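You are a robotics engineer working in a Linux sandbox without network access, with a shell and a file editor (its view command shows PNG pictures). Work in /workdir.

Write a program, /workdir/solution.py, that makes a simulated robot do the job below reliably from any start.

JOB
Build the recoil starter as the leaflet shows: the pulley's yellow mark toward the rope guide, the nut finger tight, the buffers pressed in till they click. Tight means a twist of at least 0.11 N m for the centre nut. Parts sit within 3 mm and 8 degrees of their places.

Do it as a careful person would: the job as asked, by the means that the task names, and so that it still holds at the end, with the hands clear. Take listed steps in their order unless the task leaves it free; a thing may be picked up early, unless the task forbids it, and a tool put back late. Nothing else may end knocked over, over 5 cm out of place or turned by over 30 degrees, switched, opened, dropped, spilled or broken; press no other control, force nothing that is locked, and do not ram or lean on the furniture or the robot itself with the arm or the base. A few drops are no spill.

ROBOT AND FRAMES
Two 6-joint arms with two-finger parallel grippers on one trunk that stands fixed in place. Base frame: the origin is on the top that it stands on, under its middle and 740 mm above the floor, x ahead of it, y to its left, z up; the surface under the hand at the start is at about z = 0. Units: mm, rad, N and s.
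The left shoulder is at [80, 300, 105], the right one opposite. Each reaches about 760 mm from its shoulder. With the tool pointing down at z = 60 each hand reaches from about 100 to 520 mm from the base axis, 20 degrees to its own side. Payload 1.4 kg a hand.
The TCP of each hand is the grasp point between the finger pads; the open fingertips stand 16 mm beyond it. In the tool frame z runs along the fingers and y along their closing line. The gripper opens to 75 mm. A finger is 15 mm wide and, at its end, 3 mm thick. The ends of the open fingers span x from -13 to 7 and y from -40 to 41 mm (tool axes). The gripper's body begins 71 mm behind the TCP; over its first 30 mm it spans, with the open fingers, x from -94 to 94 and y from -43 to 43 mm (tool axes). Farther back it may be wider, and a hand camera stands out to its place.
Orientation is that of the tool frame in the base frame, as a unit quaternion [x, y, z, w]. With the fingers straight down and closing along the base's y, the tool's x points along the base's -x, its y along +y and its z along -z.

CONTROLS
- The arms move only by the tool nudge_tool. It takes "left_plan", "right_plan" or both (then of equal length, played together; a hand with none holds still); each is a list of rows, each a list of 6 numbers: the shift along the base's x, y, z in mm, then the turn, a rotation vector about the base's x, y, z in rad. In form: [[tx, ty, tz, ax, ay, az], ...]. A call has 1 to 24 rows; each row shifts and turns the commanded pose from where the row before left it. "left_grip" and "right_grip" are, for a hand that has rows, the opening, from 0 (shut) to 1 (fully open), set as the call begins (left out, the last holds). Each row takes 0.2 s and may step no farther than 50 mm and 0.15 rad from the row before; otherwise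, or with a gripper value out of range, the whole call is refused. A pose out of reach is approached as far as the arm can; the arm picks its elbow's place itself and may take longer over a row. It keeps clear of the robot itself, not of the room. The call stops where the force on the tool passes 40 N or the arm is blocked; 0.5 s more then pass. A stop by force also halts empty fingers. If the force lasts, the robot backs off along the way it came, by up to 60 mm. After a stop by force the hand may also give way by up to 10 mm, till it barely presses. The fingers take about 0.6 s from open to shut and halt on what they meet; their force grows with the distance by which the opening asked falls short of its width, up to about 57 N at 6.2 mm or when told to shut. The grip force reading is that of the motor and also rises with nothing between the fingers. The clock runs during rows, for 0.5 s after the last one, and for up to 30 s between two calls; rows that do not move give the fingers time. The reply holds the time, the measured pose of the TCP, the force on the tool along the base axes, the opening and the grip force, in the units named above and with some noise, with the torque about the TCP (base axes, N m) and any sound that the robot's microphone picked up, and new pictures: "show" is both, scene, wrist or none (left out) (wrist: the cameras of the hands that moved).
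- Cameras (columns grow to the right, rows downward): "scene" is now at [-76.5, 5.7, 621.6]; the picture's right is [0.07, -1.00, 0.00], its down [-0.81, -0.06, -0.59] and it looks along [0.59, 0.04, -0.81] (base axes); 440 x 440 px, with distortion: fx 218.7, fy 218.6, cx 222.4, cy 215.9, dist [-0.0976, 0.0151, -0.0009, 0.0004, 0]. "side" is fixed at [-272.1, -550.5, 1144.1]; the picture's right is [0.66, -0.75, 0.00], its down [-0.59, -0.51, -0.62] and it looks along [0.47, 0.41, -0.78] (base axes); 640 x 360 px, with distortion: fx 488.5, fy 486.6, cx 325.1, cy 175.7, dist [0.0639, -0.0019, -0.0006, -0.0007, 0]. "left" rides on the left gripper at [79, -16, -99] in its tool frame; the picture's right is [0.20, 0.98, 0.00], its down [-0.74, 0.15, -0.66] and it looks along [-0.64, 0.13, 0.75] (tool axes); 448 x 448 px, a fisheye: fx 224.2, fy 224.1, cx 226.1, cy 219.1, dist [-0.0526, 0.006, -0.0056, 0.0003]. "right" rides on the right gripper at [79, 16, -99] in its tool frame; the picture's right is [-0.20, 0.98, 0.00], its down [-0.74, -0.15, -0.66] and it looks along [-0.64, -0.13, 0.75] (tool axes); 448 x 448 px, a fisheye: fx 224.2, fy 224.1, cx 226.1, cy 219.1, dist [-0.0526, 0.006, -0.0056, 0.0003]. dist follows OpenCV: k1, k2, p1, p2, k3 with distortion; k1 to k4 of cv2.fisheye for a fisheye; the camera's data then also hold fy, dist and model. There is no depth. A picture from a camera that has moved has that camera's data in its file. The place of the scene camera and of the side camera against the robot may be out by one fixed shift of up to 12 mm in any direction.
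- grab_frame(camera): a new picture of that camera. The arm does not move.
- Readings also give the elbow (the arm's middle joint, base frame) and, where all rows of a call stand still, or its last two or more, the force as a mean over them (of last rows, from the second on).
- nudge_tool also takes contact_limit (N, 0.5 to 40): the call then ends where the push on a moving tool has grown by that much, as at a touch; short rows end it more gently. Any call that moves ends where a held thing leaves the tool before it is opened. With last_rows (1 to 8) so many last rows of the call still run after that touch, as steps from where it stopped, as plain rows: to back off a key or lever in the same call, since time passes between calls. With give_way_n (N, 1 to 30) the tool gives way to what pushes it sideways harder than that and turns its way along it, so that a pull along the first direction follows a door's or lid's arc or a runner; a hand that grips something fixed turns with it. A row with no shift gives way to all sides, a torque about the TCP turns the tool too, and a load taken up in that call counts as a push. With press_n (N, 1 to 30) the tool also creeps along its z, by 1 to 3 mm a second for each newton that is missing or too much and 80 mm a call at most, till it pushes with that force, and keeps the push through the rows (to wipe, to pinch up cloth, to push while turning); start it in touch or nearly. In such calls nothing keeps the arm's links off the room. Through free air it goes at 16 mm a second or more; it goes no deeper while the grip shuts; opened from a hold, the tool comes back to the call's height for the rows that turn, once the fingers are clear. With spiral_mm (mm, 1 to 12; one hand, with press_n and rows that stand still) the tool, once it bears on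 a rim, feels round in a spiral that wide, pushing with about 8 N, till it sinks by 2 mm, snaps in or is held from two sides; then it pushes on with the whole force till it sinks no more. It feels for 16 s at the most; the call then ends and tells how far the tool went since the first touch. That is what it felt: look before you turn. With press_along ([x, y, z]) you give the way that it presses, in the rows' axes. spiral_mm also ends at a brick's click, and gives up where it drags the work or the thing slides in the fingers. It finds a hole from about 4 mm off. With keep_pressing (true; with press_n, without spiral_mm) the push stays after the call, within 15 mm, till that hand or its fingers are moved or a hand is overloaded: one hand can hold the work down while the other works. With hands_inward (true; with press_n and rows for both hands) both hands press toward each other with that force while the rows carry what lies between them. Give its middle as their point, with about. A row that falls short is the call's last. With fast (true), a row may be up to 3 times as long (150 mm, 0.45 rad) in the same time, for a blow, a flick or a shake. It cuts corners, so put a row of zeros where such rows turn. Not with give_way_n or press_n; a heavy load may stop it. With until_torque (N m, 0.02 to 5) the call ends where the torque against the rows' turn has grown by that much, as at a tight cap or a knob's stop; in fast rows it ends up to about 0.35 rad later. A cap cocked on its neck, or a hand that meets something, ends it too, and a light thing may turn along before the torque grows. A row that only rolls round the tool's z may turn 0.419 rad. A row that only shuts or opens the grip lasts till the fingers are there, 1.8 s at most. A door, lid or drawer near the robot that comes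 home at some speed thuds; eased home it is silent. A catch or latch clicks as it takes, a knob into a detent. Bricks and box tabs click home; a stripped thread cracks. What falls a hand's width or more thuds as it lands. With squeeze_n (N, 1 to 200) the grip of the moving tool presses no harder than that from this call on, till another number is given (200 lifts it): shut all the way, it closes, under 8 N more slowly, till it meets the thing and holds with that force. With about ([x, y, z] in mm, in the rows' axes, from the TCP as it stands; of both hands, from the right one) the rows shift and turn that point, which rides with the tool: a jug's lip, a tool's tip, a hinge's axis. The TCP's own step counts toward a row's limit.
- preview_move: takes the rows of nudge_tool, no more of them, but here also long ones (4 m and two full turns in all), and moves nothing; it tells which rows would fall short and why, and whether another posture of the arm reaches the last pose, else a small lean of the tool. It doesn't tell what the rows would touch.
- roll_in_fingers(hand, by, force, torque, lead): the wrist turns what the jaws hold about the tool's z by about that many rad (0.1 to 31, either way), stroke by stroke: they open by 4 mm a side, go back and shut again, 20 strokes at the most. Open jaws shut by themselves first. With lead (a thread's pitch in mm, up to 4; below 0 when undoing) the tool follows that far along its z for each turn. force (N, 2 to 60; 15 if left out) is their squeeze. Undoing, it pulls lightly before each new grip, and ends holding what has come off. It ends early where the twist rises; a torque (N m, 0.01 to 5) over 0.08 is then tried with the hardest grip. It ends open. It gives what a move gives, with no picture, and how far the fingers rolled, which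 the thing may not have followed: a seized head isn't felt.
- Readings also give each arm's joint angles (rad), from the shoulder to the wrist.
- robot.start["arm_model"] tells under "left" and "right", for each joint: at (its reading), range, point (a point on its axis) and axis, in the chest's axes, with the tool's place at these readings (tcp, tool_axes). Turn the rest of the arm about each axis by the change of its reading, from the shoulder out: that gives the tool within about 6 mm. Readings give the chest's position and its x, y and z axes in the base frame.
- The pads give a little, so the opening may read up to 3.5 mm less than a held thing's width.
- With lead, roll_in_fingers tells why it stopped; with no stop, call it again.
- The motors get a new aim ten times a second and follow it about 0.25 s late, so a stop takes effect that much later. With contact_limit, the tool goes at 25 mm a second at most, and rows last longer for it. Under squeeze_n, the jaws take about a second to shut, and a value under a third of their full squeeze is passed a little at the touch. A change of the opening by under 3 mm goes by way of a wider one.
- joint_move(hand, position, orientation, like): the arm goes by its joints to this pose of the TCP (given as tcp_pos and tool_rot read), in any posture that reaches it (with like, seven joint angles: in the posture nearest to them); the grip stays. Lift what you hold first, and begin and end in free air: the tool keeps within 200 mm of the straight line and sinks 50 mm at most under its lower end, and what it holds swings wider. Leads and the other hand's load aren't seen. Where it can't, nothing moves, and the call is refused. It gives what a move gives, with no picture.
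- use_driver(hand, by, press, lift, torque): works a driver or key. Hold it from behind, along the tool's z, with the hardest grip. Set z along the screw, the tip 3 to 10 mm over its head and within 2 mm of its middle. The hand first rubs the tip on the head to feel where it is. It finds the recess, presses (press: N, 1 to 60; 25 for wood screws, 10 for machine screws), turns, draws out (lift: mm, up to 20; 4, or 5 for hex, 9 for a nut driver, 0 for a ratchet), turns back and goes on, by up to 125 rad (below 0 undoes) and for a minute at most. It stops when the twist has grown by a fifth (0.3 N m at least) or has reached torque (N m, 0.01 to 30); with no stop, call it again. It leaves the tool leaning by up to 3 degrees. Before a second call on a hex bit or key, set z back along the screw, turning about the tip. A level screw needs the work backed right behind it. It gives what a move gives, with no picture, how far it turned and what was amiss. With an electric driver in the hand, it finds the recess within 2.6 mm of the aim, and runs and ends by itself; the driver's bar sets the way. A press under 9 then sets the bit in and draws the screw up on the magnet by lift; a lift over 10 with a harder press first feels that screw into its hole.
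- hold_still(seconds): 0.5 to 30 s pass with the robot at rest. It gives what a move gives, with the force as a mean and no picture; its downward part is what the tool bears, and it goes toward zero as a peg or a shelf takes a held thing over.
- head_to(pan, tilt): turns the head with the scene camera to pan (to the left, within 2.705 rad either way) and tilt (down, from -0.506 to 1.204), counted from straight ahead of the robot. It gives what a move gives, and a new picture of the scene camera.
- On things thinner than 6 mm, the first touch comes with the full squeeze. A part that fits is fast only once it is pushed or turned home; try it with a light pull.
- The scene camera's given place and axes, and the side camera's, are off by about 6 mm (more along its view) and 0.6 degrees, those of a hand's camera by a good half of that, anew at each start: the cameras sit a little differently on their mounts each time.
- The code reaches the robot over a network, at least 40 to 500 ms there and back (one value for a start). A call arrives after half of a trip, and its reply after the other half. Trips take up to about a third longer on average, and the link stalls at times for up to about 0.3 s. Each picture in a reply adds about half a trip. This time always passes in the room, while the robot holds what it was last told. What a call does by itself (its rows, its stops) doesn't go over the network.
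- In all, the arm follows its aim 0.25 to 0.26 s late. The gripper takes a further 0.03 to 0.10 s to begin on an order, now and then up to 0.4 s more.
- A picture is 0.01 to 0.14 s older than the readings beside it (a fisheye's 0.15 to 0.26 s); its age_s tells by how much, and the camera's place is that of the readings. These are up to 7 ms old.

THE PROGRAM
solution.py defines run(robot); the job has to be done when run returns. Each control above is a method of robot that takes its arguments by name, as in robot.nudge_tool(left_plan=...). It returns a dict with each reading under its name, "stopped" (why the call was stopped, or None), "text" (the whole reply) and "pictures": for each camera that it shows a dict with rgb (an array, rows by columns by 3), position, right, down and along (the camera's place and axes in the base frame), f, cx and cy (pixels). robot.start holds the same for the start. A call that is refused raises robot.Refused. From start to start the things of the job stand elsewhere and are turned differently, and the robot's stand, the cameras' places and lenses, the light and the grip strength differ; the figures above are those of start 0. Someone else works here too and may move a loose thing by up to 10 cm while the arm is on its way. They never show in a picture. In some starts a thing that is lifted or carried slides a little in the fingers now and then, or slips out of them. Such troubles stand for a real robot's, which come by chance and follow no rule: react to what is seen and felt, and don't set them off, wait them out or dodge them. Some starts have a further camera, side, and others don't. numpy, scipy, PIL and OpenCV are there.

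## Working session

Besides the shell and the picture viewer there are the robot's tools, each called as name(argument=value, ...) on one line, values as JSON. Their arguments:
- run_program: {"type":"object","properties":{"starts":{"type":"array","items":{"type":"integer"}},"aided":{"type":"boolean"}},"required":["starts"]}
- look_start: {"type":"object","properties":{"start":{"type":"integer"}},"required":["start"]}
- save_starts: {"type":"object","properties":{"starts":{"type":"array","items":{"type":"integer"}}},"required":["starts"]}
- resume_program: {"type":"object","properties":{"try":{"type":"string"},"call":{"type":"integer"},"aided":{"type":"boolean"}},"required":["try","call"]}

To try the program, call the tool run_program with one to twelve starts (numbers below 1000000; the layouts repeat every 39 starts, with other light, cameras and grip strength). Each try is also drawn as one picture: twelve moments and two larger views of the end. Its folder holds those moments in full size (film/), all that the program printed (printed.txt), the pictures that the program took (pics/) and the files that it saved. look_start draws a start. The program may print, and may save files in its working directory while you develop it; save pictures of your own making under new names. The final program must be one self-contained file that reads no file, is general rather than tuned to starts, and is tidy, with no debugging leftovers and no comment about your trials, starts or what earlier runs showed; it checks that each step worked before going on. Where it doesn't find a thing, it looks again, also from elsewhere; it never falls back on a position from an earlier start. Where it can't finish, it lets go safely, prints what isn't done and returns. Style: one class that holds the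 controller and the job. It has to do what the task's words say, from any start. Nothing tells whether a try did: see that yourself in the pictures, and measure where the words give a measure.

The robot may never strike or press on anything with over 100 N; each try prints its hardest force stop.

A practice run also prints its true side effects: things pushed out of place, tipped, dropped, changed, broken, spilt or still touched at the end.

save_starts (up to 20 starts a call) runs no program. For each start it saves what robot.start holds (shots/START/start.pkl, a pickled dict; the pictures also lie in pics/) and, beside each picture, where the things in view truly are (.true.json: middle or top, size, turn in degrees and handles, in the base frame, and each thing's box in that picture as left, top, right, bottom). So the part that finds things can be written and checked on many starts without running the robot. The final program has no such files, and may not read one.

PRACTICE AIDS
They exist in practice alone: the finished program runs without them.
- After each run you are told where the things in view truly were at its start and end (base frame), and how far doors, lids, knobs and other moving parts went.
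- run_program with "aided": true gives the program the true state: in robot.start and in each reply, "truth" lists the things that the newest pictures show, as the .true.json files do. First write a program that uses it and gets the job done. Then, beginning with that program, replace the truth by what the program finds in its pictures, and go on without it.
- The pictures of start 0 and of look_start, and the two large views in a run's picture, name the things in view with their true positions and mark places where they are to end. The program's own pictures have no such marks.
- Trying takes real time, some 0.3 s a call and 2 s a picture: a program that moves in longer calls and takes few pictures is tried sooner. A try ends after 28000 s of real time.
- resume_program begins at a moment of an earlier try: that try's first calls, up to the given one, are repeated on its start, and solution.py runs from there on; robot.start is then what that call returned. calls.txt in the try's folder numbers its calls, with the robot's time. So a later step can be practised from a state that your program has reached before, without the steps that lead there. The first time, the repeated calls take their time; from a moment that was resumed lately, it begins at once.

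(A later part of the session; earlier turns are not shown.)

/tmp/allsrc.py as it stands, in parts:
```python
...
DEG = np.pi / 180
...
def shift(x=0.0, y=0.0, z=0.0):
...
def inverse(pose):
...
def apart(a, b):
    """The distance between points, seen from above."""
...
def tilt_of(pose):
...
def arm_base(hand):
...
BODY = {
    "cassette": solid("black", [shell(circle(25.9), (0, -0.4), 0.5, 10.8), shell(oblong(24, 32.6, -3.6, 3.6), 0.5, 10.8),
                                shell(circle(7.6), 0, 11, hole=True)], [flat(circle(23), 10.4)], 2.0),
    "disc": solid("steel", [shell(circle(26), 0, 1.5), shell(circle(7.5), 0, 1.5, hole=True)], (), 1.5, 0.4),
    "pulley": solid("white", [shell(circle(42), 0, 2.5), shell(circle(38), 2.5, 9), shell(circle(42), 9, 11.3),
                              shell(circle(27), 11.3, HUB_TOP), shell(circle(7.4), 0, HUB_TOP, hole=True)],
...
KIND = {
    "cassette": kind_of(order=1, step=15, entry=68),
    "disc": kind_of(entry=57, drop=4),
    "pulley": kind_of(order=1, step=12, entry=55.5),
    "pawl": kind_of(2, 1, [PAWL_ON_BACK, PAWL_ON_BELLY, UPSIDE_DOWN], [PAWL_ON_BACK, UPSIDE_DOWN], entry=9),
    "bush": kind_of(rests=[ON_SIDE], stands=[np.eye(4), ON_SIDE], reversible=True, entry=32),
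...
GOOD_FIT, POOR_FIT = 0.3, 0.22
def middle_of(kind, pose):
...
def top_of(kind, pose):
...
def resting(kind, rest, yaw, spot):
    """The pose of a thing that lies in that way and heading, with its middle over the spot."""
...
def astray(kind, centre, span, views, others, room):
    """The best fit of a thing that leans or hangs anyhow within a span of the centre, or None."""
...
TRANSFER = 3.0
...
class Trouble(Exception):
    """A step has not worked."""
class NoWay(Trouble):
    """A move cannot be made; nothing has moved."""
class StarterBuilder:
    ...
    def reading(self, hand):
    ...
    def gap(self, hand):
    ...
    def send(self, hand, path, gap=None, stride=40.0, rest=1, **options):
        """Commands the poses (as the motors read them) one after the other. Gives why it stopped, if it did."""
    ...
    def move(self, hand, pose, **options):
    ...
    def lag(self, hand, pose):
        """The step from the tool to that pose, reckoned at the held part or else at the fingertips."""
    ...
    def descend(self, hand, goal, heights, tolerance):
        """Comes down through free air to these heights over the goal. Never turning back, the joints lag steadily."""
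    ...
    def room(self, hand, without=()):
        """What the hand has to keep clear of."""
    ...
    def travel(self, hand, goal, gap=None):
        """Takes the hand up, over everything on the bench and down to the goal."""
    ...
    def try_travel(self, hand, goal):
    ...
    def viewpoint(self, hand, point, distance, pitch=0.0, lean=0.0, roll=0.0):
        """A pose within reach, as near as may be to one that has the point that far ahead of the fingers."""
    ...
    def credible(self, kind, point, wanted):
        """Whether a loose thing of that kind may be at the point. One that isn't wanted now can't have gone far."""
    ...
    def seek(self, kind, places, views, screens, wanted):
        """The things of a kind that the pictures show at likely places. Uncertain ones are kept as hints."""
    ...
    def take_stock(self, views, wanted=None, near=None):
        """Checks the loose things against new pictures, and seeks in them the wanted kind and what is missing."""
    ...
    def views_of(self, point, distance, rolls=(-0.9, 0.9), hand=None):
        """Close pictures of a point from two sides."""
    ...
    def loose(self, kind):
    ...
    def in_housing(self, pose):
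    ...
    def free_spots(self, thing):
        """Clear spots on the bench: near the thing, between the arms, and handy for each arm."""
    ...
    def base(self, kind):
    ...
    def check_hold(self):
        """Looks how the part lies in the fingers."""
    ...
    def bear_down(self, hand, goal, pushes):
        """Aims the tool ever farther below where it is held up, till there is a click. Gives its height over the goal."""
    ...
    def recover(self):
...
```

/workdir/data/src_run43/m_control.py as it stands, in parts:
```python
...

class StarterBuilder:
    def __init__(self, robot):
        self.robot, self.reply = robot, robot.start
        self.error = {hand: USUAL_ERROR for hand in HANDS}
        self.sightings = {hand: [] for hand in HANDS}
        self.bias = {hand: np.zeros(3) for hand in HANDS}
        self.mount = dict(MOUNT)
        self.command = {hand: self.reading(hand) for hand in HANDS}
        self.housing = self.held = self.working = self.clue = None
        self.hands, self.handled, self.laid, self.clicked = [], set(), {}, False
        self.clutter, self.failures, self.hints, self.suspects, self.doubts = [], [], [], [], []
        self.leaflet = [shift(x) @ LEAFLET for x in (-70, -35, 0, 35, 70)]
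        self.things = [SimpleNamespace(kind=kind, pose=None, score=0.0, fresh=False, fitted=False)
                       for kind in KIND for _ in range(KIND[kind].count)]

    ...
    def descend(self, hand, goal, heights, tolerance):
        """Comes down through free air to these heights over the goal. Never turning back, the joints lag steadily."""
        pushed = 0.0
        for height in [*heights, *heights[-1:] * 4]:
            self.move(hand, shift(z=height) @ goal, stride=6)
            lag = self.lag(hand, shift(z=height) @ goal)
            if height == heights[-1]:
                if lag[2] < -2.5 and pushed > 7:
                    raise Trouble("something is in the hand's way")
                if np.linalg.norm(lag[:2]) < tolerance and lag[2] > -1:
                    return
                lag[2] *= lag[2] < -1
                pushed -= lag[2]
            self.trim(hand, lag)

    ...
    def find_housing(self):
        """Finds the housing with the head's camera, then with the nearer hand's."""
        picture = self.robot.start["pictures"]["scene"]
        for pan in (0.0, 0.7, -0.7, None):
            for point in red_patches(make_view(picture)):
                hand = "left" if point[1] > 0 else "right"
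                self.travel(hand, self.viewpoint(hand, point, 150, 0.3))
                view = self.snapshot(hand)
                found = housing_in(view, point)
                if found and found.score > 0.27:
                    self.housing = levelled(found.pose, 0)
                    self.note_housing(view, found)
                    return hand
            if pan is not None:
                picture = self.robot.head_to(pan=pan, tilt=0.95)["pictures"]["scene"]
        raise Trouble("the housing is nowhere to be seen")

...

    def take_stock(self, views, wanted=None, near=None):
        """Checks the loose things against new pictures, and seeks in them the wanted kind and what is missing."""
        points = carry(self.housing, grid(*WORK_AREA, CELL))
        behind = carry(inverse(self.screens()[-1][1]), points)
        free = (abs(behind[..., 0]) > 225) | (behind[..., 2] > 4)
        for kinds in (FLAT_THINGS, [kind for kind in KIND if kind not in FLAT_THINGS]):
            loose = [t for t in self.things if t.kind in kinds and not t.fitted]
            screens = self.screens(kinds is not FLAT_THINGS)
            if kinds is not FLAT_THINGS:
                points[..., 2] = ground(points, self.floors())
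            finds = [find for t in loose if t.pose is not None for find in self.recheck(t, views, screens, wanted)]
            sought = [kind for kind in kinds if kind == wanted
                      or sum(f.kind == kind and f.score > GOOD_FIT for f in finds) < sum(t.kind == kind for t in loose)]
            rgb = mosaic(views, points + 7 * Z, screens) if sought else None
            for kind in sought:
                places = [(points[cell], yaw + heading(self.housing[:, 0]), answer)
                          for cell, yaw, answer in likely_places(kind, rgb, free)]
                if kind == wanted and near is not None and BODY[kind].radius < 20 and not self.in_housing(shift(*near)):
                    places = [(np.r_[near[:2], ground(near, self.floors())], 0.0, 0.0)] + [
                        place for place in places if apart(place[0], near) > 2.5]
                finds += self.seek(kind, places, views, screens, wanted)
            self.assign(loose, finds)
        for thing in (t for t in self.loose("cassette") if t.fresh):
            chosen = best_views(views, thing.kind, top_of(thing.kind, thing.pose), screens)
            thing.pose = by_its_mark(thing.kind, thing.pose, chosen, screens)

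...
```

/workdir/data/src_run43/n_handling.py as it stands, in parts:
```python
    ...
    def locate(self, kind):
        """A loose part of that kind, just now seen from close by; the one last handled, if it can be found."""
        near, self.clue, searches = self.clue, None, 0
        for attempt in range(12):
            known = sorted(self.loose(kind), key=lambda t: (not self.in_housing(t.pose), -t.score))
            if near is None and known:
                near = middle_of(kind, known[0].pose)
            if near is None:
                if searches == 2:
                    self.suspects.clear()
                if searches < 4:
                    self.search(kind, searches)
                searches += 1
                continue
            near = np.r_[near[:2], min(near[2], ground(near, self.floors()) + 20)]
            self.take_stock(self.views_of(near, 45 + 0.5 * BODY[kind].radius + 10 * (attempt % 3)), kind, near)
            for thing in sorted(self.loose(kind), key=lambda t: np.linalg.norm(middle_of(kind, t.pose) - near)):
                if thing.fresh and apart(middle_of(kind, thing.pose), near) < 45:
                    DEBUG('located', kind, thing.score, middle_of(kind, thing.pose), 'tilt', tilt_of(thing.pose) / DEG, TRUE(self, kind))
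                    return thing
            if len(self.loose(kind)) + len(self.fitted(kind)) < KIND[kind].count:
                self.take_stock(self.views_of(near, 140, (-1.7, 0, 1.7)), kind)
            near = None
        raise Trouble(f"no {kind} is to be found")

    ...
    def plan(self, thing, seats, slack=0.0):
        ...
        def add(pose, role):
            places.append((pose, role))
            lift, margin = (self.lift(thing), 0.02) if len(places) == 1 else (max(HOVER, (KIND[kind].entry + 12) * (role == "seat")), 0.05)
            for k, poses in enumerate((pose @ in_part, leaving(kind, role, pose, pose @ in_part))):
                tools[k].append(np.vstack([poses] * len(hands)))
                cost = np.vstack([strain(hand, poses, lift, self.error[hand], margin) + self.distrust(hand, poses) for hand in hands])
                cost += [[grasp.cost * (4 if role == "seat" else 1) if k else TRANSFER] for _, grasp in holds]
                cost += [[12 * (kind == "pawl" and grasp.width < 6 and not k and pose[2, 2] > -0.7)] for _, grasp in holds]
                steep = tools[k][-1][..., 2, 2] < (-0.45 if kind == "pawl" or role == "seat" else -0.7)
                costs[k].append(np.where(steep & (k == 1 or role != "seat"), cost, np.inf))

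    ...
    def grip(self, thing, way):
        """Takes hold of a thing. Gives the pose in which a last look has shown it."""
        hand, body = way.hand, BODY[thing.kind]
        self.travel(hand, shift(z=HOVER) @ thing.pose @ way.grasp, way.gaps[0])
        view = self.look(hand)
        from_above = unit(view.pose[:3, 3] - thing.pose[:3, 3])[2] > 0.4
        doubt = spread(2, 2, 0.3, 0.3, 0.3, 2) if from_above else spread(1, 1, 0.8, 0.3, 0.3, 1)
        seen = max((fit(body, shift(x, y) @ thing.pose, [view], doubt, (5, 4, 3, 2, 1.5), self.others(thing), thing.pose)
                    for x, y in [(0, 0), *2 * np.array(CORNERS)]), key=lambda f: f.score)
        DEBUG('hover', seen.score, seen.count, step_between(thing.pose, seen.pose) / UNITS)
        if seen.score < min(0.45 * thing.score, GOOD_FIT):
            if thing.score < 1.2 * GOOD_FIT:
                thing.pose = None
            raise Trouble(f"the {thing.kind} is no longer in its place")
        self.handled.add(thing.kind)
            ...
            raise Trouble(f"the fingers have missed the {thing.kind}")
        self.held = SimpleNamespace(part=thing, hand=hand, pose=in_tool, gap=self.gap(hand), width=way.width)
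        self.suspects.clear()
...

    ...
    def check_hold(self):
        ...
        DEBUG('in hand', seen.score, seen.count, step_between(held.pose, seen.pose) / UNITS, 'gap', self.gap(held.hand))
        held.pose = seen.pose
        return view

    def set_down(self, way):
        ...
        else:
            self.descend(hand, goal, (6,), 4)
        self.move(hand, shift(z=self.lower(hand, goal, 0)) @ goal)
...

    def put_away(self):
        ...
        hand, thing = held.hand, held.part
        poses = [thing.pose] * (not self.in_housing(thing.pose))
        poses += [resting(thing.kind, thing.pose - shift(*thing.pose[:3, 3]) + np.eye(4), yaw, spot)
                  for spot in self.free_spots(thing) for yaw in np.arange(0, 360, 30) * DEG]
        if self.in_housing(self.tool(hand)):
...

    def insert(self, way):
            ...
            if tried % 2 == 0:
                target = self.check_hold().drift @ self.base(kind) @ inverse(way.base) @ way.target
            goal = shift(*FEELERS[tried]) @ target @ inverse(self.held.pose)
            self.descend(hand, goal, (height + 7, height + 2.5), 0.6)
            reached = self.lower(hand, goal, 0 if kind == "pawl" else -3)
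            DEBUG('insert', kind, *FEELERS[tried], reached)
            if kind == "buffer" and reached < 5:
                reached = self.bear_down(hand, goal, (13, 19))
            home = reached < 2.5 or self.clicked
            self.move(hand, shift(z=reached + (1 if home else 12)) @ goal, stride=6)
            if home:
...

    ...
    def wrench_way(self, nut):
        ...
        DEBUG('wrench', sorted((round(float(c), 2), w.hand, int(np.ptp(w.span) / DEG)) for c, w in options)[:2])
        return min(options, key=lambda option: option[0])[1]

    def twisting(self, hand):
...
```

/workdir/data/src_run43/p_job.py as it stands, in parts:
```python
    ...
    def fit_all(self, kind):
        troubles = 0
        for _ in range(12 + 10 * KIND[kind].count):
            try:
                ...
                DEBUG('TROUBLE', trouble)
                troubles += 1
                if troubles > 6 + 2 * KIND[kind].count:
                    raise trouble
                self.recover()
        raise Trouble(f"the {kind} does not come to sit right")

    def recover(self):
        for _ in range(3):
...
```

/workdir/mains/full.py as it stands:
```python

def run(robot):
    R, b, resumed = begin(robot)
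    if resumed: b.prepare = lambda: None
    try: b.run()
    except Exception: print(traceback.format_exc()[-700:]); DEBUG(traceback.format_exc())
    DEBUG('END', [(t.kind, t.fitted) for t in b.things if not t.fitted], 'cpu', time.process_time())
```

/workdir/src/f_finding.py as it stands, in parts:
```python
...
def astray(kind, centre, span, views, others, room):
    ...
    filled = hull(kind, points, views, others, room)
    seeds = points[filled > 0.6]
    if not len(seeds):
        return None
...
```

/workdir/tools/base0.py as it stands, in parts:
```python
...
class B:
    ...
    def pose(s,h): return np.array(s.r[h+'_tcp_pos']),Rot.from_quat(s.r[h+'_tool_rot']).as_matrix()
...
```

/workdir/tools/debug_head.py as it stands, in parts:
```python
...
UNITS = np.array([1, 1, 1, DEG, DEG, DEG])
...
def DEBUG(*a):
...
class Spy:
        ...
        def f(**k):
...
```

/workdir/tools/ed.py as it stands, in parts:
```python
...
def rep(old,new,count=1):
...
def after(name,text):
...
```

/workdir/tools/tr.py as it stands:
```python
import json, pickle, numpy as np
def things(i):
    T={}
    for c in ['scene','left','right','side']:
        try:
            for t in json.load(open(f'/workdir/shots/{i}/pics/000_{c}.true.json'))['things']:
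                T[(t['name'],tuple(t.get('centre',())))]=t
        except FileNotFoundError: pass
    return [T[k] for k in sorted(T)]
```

View /workdir/v/a.png

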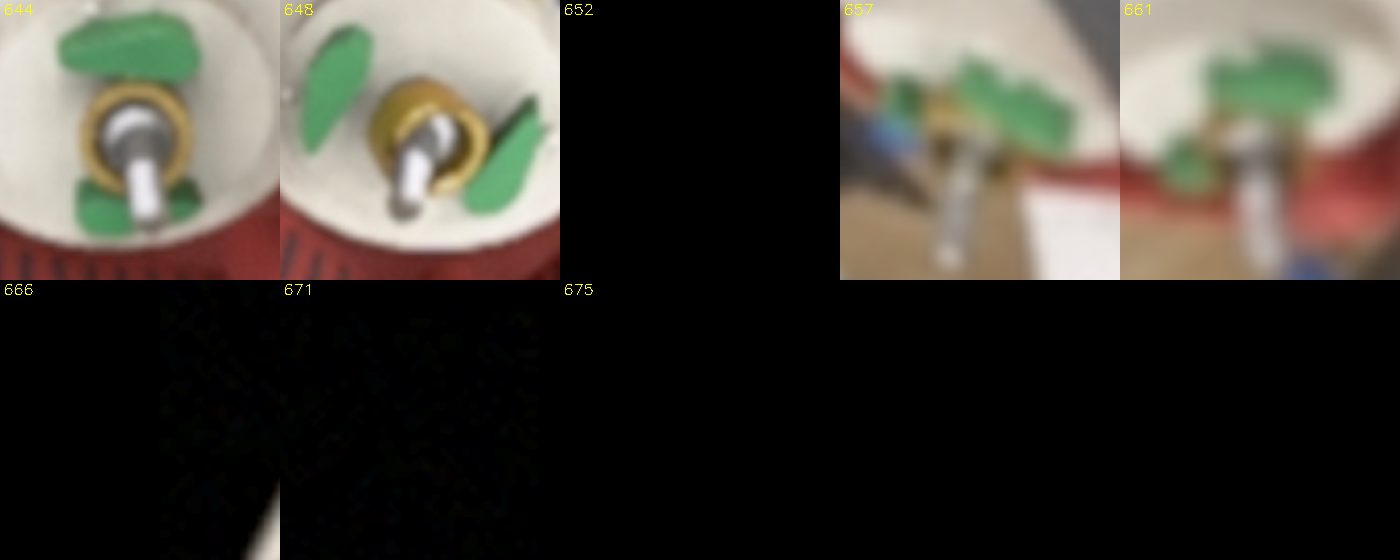

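```bash
cd /workdir && cat > /tmp/e.py <<'E'
from ed import *
# --- astray as a fallback
rep('''                finds += self.seek(kind, places, views, screens, wanted)
''','''                finds += self.seek(kind, places, views, screens, wanted)
            if wanted in kinds and near is not None and not any(
                    f.kind == wanted and f.fresh and f.score > 1.4 * GOOD_FIT and apart(middle_of(wanted, f.pose), near) < span + 25 for f in finds):
                finds += self.seek_astray(wanted, near, span, views, screens)
''')
rep('def take_stock(self, views, wanted=None, near=None):','def take_stock(self, views, wanted=None, near=None, span=20.0):')
after('seek','''
    def seek_astray(self, kind, near, span, views, screens):
        """The part, if the pictures show it leaning or hanging near that point."""
        found = not BODY[kind].shiny and astray(kind, near, span, views, screens, self.room(None, self.loose(kind)))
        DEBUG('  astray', kind, *([found.score, middle_of(kind, found.pose), tilt_of(found.pose) / DEG] if found else []))
        if not found or found.score < 1.45 * GOOD_FIT or not self.credible(kind, middle_of(kind, found.pose), kind):
            return []
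        return [SimpleNamespace(kind=kind, pose=found.pose, score=0.8 * found.score, merit=0.8 * found.merit, fresh=True)]
''')
rep('''            self.take_stock(self.views_of(near, 45 + 0.5 * BODY[kind].radius + 10 * (attempt % 3)), kind, near)
''','''            views = self.views_of(near, 45 + 0.5 * BODY[kind].radius + 10 * (attempt % 3))
            self.take_stock(views, kind, near)
''')
rep('''                self.take_stock(self.views_of(near, 140, (-1.7, 0, 1.7)), kind)
            near = None
        raise Trouble(f"no {kind} is to be found")''','''                self.take_stock(views + self.views_of(near, 140, (-1.7, 0, 1.7)), kind, near, 70)
            near = None
        raise Lost(f"no {kind} is to be found")''')
rep('''class StarterBuilder:''','''class Lost(Trouble):
    """A part is not to be found."""


class StarterBuilder:''')
rep('''    seeds = points[filled > 0.6]
    if not len(seeds):''','''    seeds = points[filled > 0.6]
    if not len(seeds):''')
rep('''found = not BODY[kind].shiny and astray(''','''found = len(views) > 1 and not BODY[kind].shiny and astray(''')
# --- trouble count as attribute
rep('''        troubles = 0
        for _ in range(12 + 10''','''        self.troubles = 0
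        for _ in range(12 + 10''')
rep('''                troubles += 1
                if troubles > 6 + 2 * KIND[kind].count:''','''                self.troubles += 3 if isinstance(trouble, Lost) else 1
                if self.troubles > 7 + 2 * KIND[kind].count:''')
rep('''self.hands, self.handled, self.laid, self.clicked = [], set(), {}, False''','''self.hands, self.handled, self.laid, self.clicked, self.troubles = [], set(), {}, False, 0''')
# --- descend
rep('''            if height == heights[-1]:
                if lag[2] < -2.5 and pushed > 7:
                    raise Trouble("something is in the hand's way")
''','''            if lag[2] < (-2.5 if pushed > 7 else -20):
                raise Trouble("something is in the hand's way")
            if height == heights[-1]:
''')
# --- hover
rep('''        if seen.score < min(0.45 * thing.score, GOOD_FIT):''','''        if seen.count < 12:
            seen.pose = thing.pose
        elif seen.score < min(0.45 * thing.score, GOOD_FIT):''')
# --- slanted grasps of the baffle
rep('''[[grasp.cost * (4 if role == "seat" else 1) if k else TRANSFER]''','''[[grasp.cost * (1 if role != "seat" else 14 if kind == "baffle" else 4) if k else TRANSFER]''')
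# --- askew in hand
rep('''gap=self.gap(hand), width=way.width)''','''gap=self.gap(hand), width=way.width, askew=False)''')
rep('''        held.pose = seen.pose
        return view''','''        held.pose = seen.pose
        held.askew = seen.score < 0.2 and seen.count > 25 and held.part.kind not in ("pawl", "nut", "buffer")
        return view''')
rep('''                target = self.check_hold().drift @ self.base(kind) @ inverse(way.base) @ way.target
''','''                target = self.check_hold().drift @ self.base(kind) @ inverse(way.base) @ way.target
            if self.held.askew and self.troubles < 3:
                raise Trouble(f"the {kind} sits askew in the fingers")
''')
rep('''        poses = [thing.pose] * (not self.in_housing(thing.pose))
        poses += [resting(thing.kind, thing.pose - shift(*thing.pose[:3, 3]) + np.eye(4), yaw, spot)
                  for spot in self.free_spots(thing) for yaw in np.arange(0, 360, 30) * DEG]''','''        spots = sorted(self.free_spots(thing), key=lambda spot: abs(apart(spot, arm_base(hand)) - 280))
        poses = [thing.pose] * (not self.in_housing(thing.pose) and not held.askew)
        poses += [resting(thing.kind, thing.pose - shift(*thing.pose[:3, 3]) + np.eye(4), yaw, spot)
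                  for spot in spots for yaw in np.arange(0, 360, 30) * DEG]''')
rep('''            self.descend(hand, goal, (6,), 4)''','''            self.descend(hand, goal, (20 if self.held.askew else 6,), 4)''')
E
./py /tmp/e.py; for k in cassette disc pulley bush retainer guide baffle; do echo -n "$k: "; ./py tools/ins.py $k 40 41 42 43 | grep -o " h[01]*\.[0-9]*" | tr -d ' h' | sort -n | head -14 | tr '\n' ' '; echo; done; cat mains/spiral.py; ./py tools/ins.py guide 42 43 | cut -c1-150 | awk 'length>70'; ./py tools/ins.py buffer 41 42 43 | cut -c1-150 | awk 'length>70'
```

```text
cassette: .35 .36 .37 .38 .38 .38 .38 .38 .39 .39 .40 .40 .40 .40 
disc: .39 .44 .45 .48 .49 .49 .50 .51 .51 .53 .55 .55 .57 .58 
pulley: .45 .46 .46 .50 .50 .50 .50 .50 .50 .51 .52 .52 .53 .53 
bush: .09 .10 .36 .36 .37 .38 .38 .38 .39 .39 .40 .42 .43 .44 
retainer: .44 .45 .45 .47 .48 .49 .49 .50 .50 .50 .50 .51 .52 .54 
guide: .29 .29 .30 .32 .32 .34 .35 .36 .36 .36 .36 .37 .37 .37 
baffle: .15 .37 .42 .43 .45 .46 .50 .52 .52 .54 .54 .54 .55 .55 

def run(robot):
    R, b, resumed = begin(robot)
    try:
        thing = b.locate("guide"); way = b.plan(thing, b.seats(thing)); b.grip(thing, way); hand = way.hand; b.rise(hand, 25)
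        height = 18
        b.travel(hand, shift(z=height + 16) @ way.target @ inverse(b.held.pose))
        for off, press, width in [((1.8, 0), 4, 4), ((0, 2.2), 4, 4), ((-1.5, -1.5), 4, 7), ((1.5, 1.5), 8, 5), ((0, -3), 4, 7), ((-2, 0), 4, 10)]:
            target = b.check_hold().drift @ way.target
            goal = shift(*off) @ target @ inverse(b.held.pose)
            b.descend(hand, goal, (height + 7, height + 2.5), 0.6)
            reached = b.lower(hand, goal, -3)
            if reached > 10:
                b.move(hand, shift(z=reached) @ goal)
                t = CALLS[2]
                b.send(hand, [], rest=3, press_n=press, spiral_mm=width, press_along=[0, 0, -1])
                print(off, press, width, 'reached %.1f' % reached, 'after', -b.lag(hand, target @ inverse(b.held.pose)) / UNITS, '%.0fs' % (CALLS[2] - t), b.reply['stopped'],
                      [l for l in b.reply['text'].split('\n') if ':' not in l[:24] and 'joints allow' not in l])
                b.command[hand] = b.reading(hand)
            else:
                print(off, 'direct', reached)
            for _ in range(2):
                b.move(hand, shift(z=height + 12 + b.lag(hand, goal)[2]) @ b.tool(hand), stride=6)
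                print('   up', -b.lag(hand, goal) / UNITS); b.command[hand] = b.reading(hand)
        b.check_hold()
    except Exception: print(traceback.format_exc()[-700:])
42/10@882 l seat1 g3 [9,-8,-43] h.44 16.4 16.4 h.47 16.2 16.1 h.48 16.5 16.5 h.46 16.8 16.6 h.46 16.5 16.1 h.45 16.3 16.5 h.47 16.7
42/52@827 l seat1 g2 [0,0,-27] h.49 15.3 15.2 h.47 15.2 15.2 h.52 15.2 15.2 h.52 15.4 15.2 h.41 15.5 -2.8(-1.3,-2.2)
42/60@851 r seat1 g2 [0,0,34] h.42 17.5 17.5 h.54 15.9 15.8 h.51 1.4(0.7,1.1)
43/19@993 l seat1 g2 [0,0,-35] h.45 16.7 16.5 h.47 17.2 16.4 h.50 16.6 16.7 h.50 16.4 17.4 h.44 17.3 16.6 h.48 17.1 17.4 h.44 16.6
43/19@1137 l seat1 g4 [18,-16,-41] h.41 16.6 16.6 h.45 16.7 -1.3(-0.7,-1.1)
43/22@813 l seat1 g3 [7,-10,-52] h.38 17.9 17.8 h.42 17.9 17.9 h.42 17.7 17.8 h.49 17.7 17.7 h.44 17.5 17.7 h.45 17.4 17.6 h.47 17.5
43/37@826 l seat1 g2 [0,0,-32] h.50 14.5 14.3 h.45 14.3 14.3 h.45 14.3 14.3 h.42 14.6 14.6 h.44 14.5 14.6 h.44 14.8 14.6 h.44 14.1
41/14@1403 r seat1 g2 [0,0,-95] h.76 -2.5(0.0,0.0) h.79 -2.2(0.0,0.0) -1.9(1.3,0.0)
41/26@1119 l seat2 g8 [-13,-53,74] h.37 9.5 9.2 h.41 9.4 -0.4(-0.7,-1.1)
42/10@1335 r seat1 g1 [0,12,-90] h.64 7.9 9.6 h.73 10.0 9.8 h.62 10.1 10.2 h.59 9.6 9.8 h.62 10.3 10.1 h.71 10.2 9.1 h.74 10.1
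42/10@1557 r seat1 g8 [5,54,-96] h.39 13.5 14.2 h.35 14.5 13.7 h.37 14.5 14.4 h.38 13.8 14.1 h.31 14.7 13.7 h.38 14.2 14.9 h.41 12.4
42/10@1733 r seat1 g8 [-15,53,-72] h.42 10.2 10.2 h.41 9.8 9.3 h.43 6.2 8.3 h.48 -1.1(0.7,-1.1)
42/156@1087 r seat2 g1 [5,-11,113] h.19 10.7 10.6 h.18 10.4 1.8(-0.7,-1.1)
42/63@1072 r seat3 g0 [2,-24,96] h.49 7.6 9.2 h.45 7.9 7.4 h.41 7.8 0.8(-1.3,0.0)
42/73@1082 l seat2 g6 [4,-35,96] h.32 11.5 11.3 h.40 11.4 10.8 h.53 10.6 10.0 h.42 9.7 10.3 h.42 10.8 2.1(-1.3,-2.2)
43/19@1430 r seat1 g4 [24,-2,-5] h.25 9.3 8.8 h.38 8.1 8.5 h.43 -1.5(0.7,1.1)
```

```bash
cd /workdir && W=150 ./lg 43 109 465 | grep -B6 "insert pawl.* \(3\.4\|5\.0\|0\.4\|3\.3\|4\.9\|0\.3\)" | grep "lower\|insert" | cut -c1-130 | head -40; for r in 36 37 38 39 40 41 42 43; do ./py tools/ins.py pawl $r 2>/dev/null; done | tr ' ' '\n' | grep -E '^-?[0-9]+\.[0-9]' | sed 's/(.*//' | awk '{h[int($1+10)-10]++} END{for(k in h) print k,h[k]}' | sort -n | tr '\n' ';'
```

```text
[c483] lower 5.50 [ 2.06 -1.15 7.85 -0.54 -0.68 -0.03] [0.4,-0.3,1.3] None
[c484] lower 1.85 [ 1.78 -2.3 7.04 -0.91 -1.07 -0.29] [-0.3,-0.5,1.9] None
[c485] lower -1.96 [ 1.92 -2.34 3.31 -1.1 -1.13 -0.35] [-0.6,-0.7,2] None
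[c486] lower -2.00 [ 1.41 -2.02 3.44 -1.22 -1.11 -0.46] [0.3,0.3,2] None
[c487] lower -5.56 [ 1.76 -2.57 3.41 -1.41 -1.61 -0.46] [-0.8,-0.1,2.7] None
[c487] insert pawl 0.00 0.00 3.41
[c636] lower 4.62 [ 1.37 -0.96 8.18 -0.49 -0.92 -0. ] [1,-0.2,0.7] None
[c637] lower 2.18 [ 2.03 -1.3 8.01 -0.92 -1.51 -0.05] [0.3,-0.1,1.5] None
[c638] lower -0.99 [ 2.44 -2.96 6.21 -1.23 -1.63 -0.48] [0,0.3,0.5] None
[c639] lower 0.21 [ 1.71 -2.43 6.07 -1.14 -1.5 -0.46] [0.2,-2.2,-0.2] None
[c640] lower -2.93 [ 1.86 -2.37 4.99 -1.41 -1.78 -0.68] [0.2,-1.4,0.8] None
[c640] insert pawl 0.00 0.00 4.99
[c707] lower -2.00 [ 3.33 -2.01 2.72 -1.04 -1.13 -0.12] [0.1,0.4,2] None
[c708] lower -6.28 [ 3.18 -2.89 0.03 -1.45 -1.54 -0.19] [0.3,0.8,2.5] None
[c709] lower -2.00 [ 3.37 -1.78 2.03 -1.24 -1.68 -0.18] [1.3,-2,-1.2] None
[c710] lower -6.97 [ 3.35 -1.69 0.19 -1.44 -1.86 -0.08] [0.4,-0.3,0.5] None
[c711] lower -2.00 [ 2.56 -1.27 3.67 -1.48 -2.02 -0.19] [-0.2,-2.3,-1.1] None
[c712] lower -5.33 [ 2.4 -1.4 3.4 -1.57 -2.15 -0.21] [0.3,-0.1,2.7] None
[c712] insert pawl -1.30 -2.25 3.40
[c722] lower 1.88 [ 1.85 -1.99 7.48 -0.89 -1.21 -0.13] [-1.2,1.6,2.2] None
[c723] lower -1.52 [ 3.43 -3.94 7.6 -1.23 -1.62 -0.37] [-1.7,1.5,4.2] None
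[c723] insert pawl 1.30 2.25 7.60
[c731] lower -1.90 [ 6.09 4.29 0.38 0.73 -0.44 1.43] [-6.2,15.6,7.8] None
[c732] lower -2.00 [ 5.99 4.11 0.44 0.74 -0.61 1.81] [-6.4,17.6,7.9] None
[c733] lower -8.56 [ 6.09 3.58 0.44 0.13 -1.11 1.97] [-8.8,21.1,12.4] None
[c733] insert pawl -2.60 0.00 0.44
-2 1;-1 49;0 32;1 5;3 2;5 1;6 19;7 60;8 22;9 4;
```

```bash
cd /workdir && cat > /tmp/e.py <<'E'
from ed import *
rep('''            if kind == "buffer" and reached < 5:
                reached = self.bear_down(hand, goal, (13, 19))
            home = reached < 2.5 or self.clicked
''','''            if kind in ("guide", "buffer") and reached > 5 and self.troubles % 3 == 2 and tried % 3 == 0:
                reached = self.feel_round(hand, goal)
            if kind == "buffer" and reached < 5:
                reached = self.bear_down(hand, goal, (13, 19))
            home = reached < 2.5 or self.clicked
            if kind == "pawl":
                home = reached < 4.5 and np.linalg.norm(self.lag(hand, goal)[:2]) < 5.5
''')
after('insert','''
    def feel_round(self, hand, goal):
        """Lets the robot seek the opening in a spiral from where the part is held up. Gives its height over the goal."""
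        self.move(hand, shift(z=-self.lag(hand, goal)[2]) @ goal)
        self.send(hand, [], rest=3, press_n=4, spiral_mm=4, press_along=[0, 0, -1])
        self.command[hand] = self.reading(hand)
        DEBUG('spiral', -self.lag(hand, goal) / UNITS)
        return -self.lag(hand, goal)[2]
''')
rep('''                self.recover()
        raise Trouble(f"the {kind} does not come to sit right")''','''                self.recover()
                if kind == "pawl":
                    self.views_of(top_of("pulley", self.base(kind)), 60)
        raise Trouble(f"the {kind} does not come to sit right")''')
rep('''                self.travel(hand, self.viewpoint(hand, point, 150, 0.3))
''','''                self.try_travel(hand, self.viewpoint(hand, point, 150, 0.3, 0, pan or 0))
''')
rep('''        return min(options, key=lambda option: option[0])[1]
''','''        if not options:
            raise NoWay("there is no way to turn the nut")
        return min(options, key=lambda option: option[0])[1]
''')
E
./py /tmp/e.py; ./build mains/full.py; time ./py tools/reg.py all 43; grep -a astray v/log.txt | cut -c1-120 | head -60; cat mains/full.py; grep -n "def TRUE" -A12 tools/debug_head.py
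```

```text
2424 solution.py
43 2 880 888 buffer [ 1.4 -0.9 -1.2  6.7  0. ] 0.74  1s
43 20 314 323 pawl [-0.3 -0.   1.1 -5.   0. ] 0.76  2s
43 20 872 880 buffer [ 0.6 -0.1 -0.9  4.3  0. ] 0.85  1s
43 20 915 924 buffer [-1.8  1.2 -1.3  4.8  0. ] 0.71  5s
43 20 1006 1015 buffer [ 0.  -0.5 -1.1  4.3  0. ] 0.75  5s
43 22 1159 1168 buffer [-0.6 -0.3 -0.3  5.3  0. ] 0.63  4s
43 22 1204 1218 buffer [ 1.  -1.4 -0.7  4.8  0. ] 0.56  0s
43 23 432 443 pawl [ 0.1 -1.5  1.  -4.7  0. ] 0.75  2s
43 32 582 594 bush [ 0.7 -0.5 -0.2  8.2  0. ] 0.47  6s
43 35 340 350 pawl [ 1.6 -0.3  0.4 -5.   0. ] 0.70  4s
Still running in the background as job /tmp/bash_jobs.1000/373155ad7e72 (pid 14342).
```

```bash
cd /workdir && sleep 45; cat /tmp/bash_jobs.1000/373155ad7e72/stdout | tail -n +12;  grep -a astray v/log.txt | cut -c1-120 | head -60
```

```text
[c0 p0 t0]   astray cassette 0.40 [282.39  43.03  26.66] 1.35
[c0 p0 t0]   astray cassette 0.39 [277.47  37.98  26.73] 1.24
[c0 p0 t0]   astray pawl
[c0 p0 t0]   astray buffer
[c0 p0 t0]   astray pawl 0.42 [273.21 -36.62  22.21] 88.85
[c0 p0 t0]   astray bush 0.39 [329.95 -79.6    4.68] 157.86
[c0 p0 t0]   astray nut
[c0 p0 t0]   astray pawl
[c0 p0 t0]   astray buffer
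[c0 p0 t0]   astray nut
[c0 p0 t0]   astray buffer
[c0 p0 t0]   astray bush 0.28 [289.53 -58.44  53.11] 79.39
[c0 p0 t0]   astray cassette
[c0 p0 t0]   astray bush 0.59 [ 471.11 -162.65   19.81] 8.22
[c0 p0 t0]   astray bush 0.37 [454.01 -55.29   7.1 ] 25.78
```

```bash
cd /workdir && kill -- -$(cat /tmp/bash_jobs.1000/373155ad7e72/pid); cp -r src data/src_run45; ./build mains/full.py
```

```text
2424 solution.py
```

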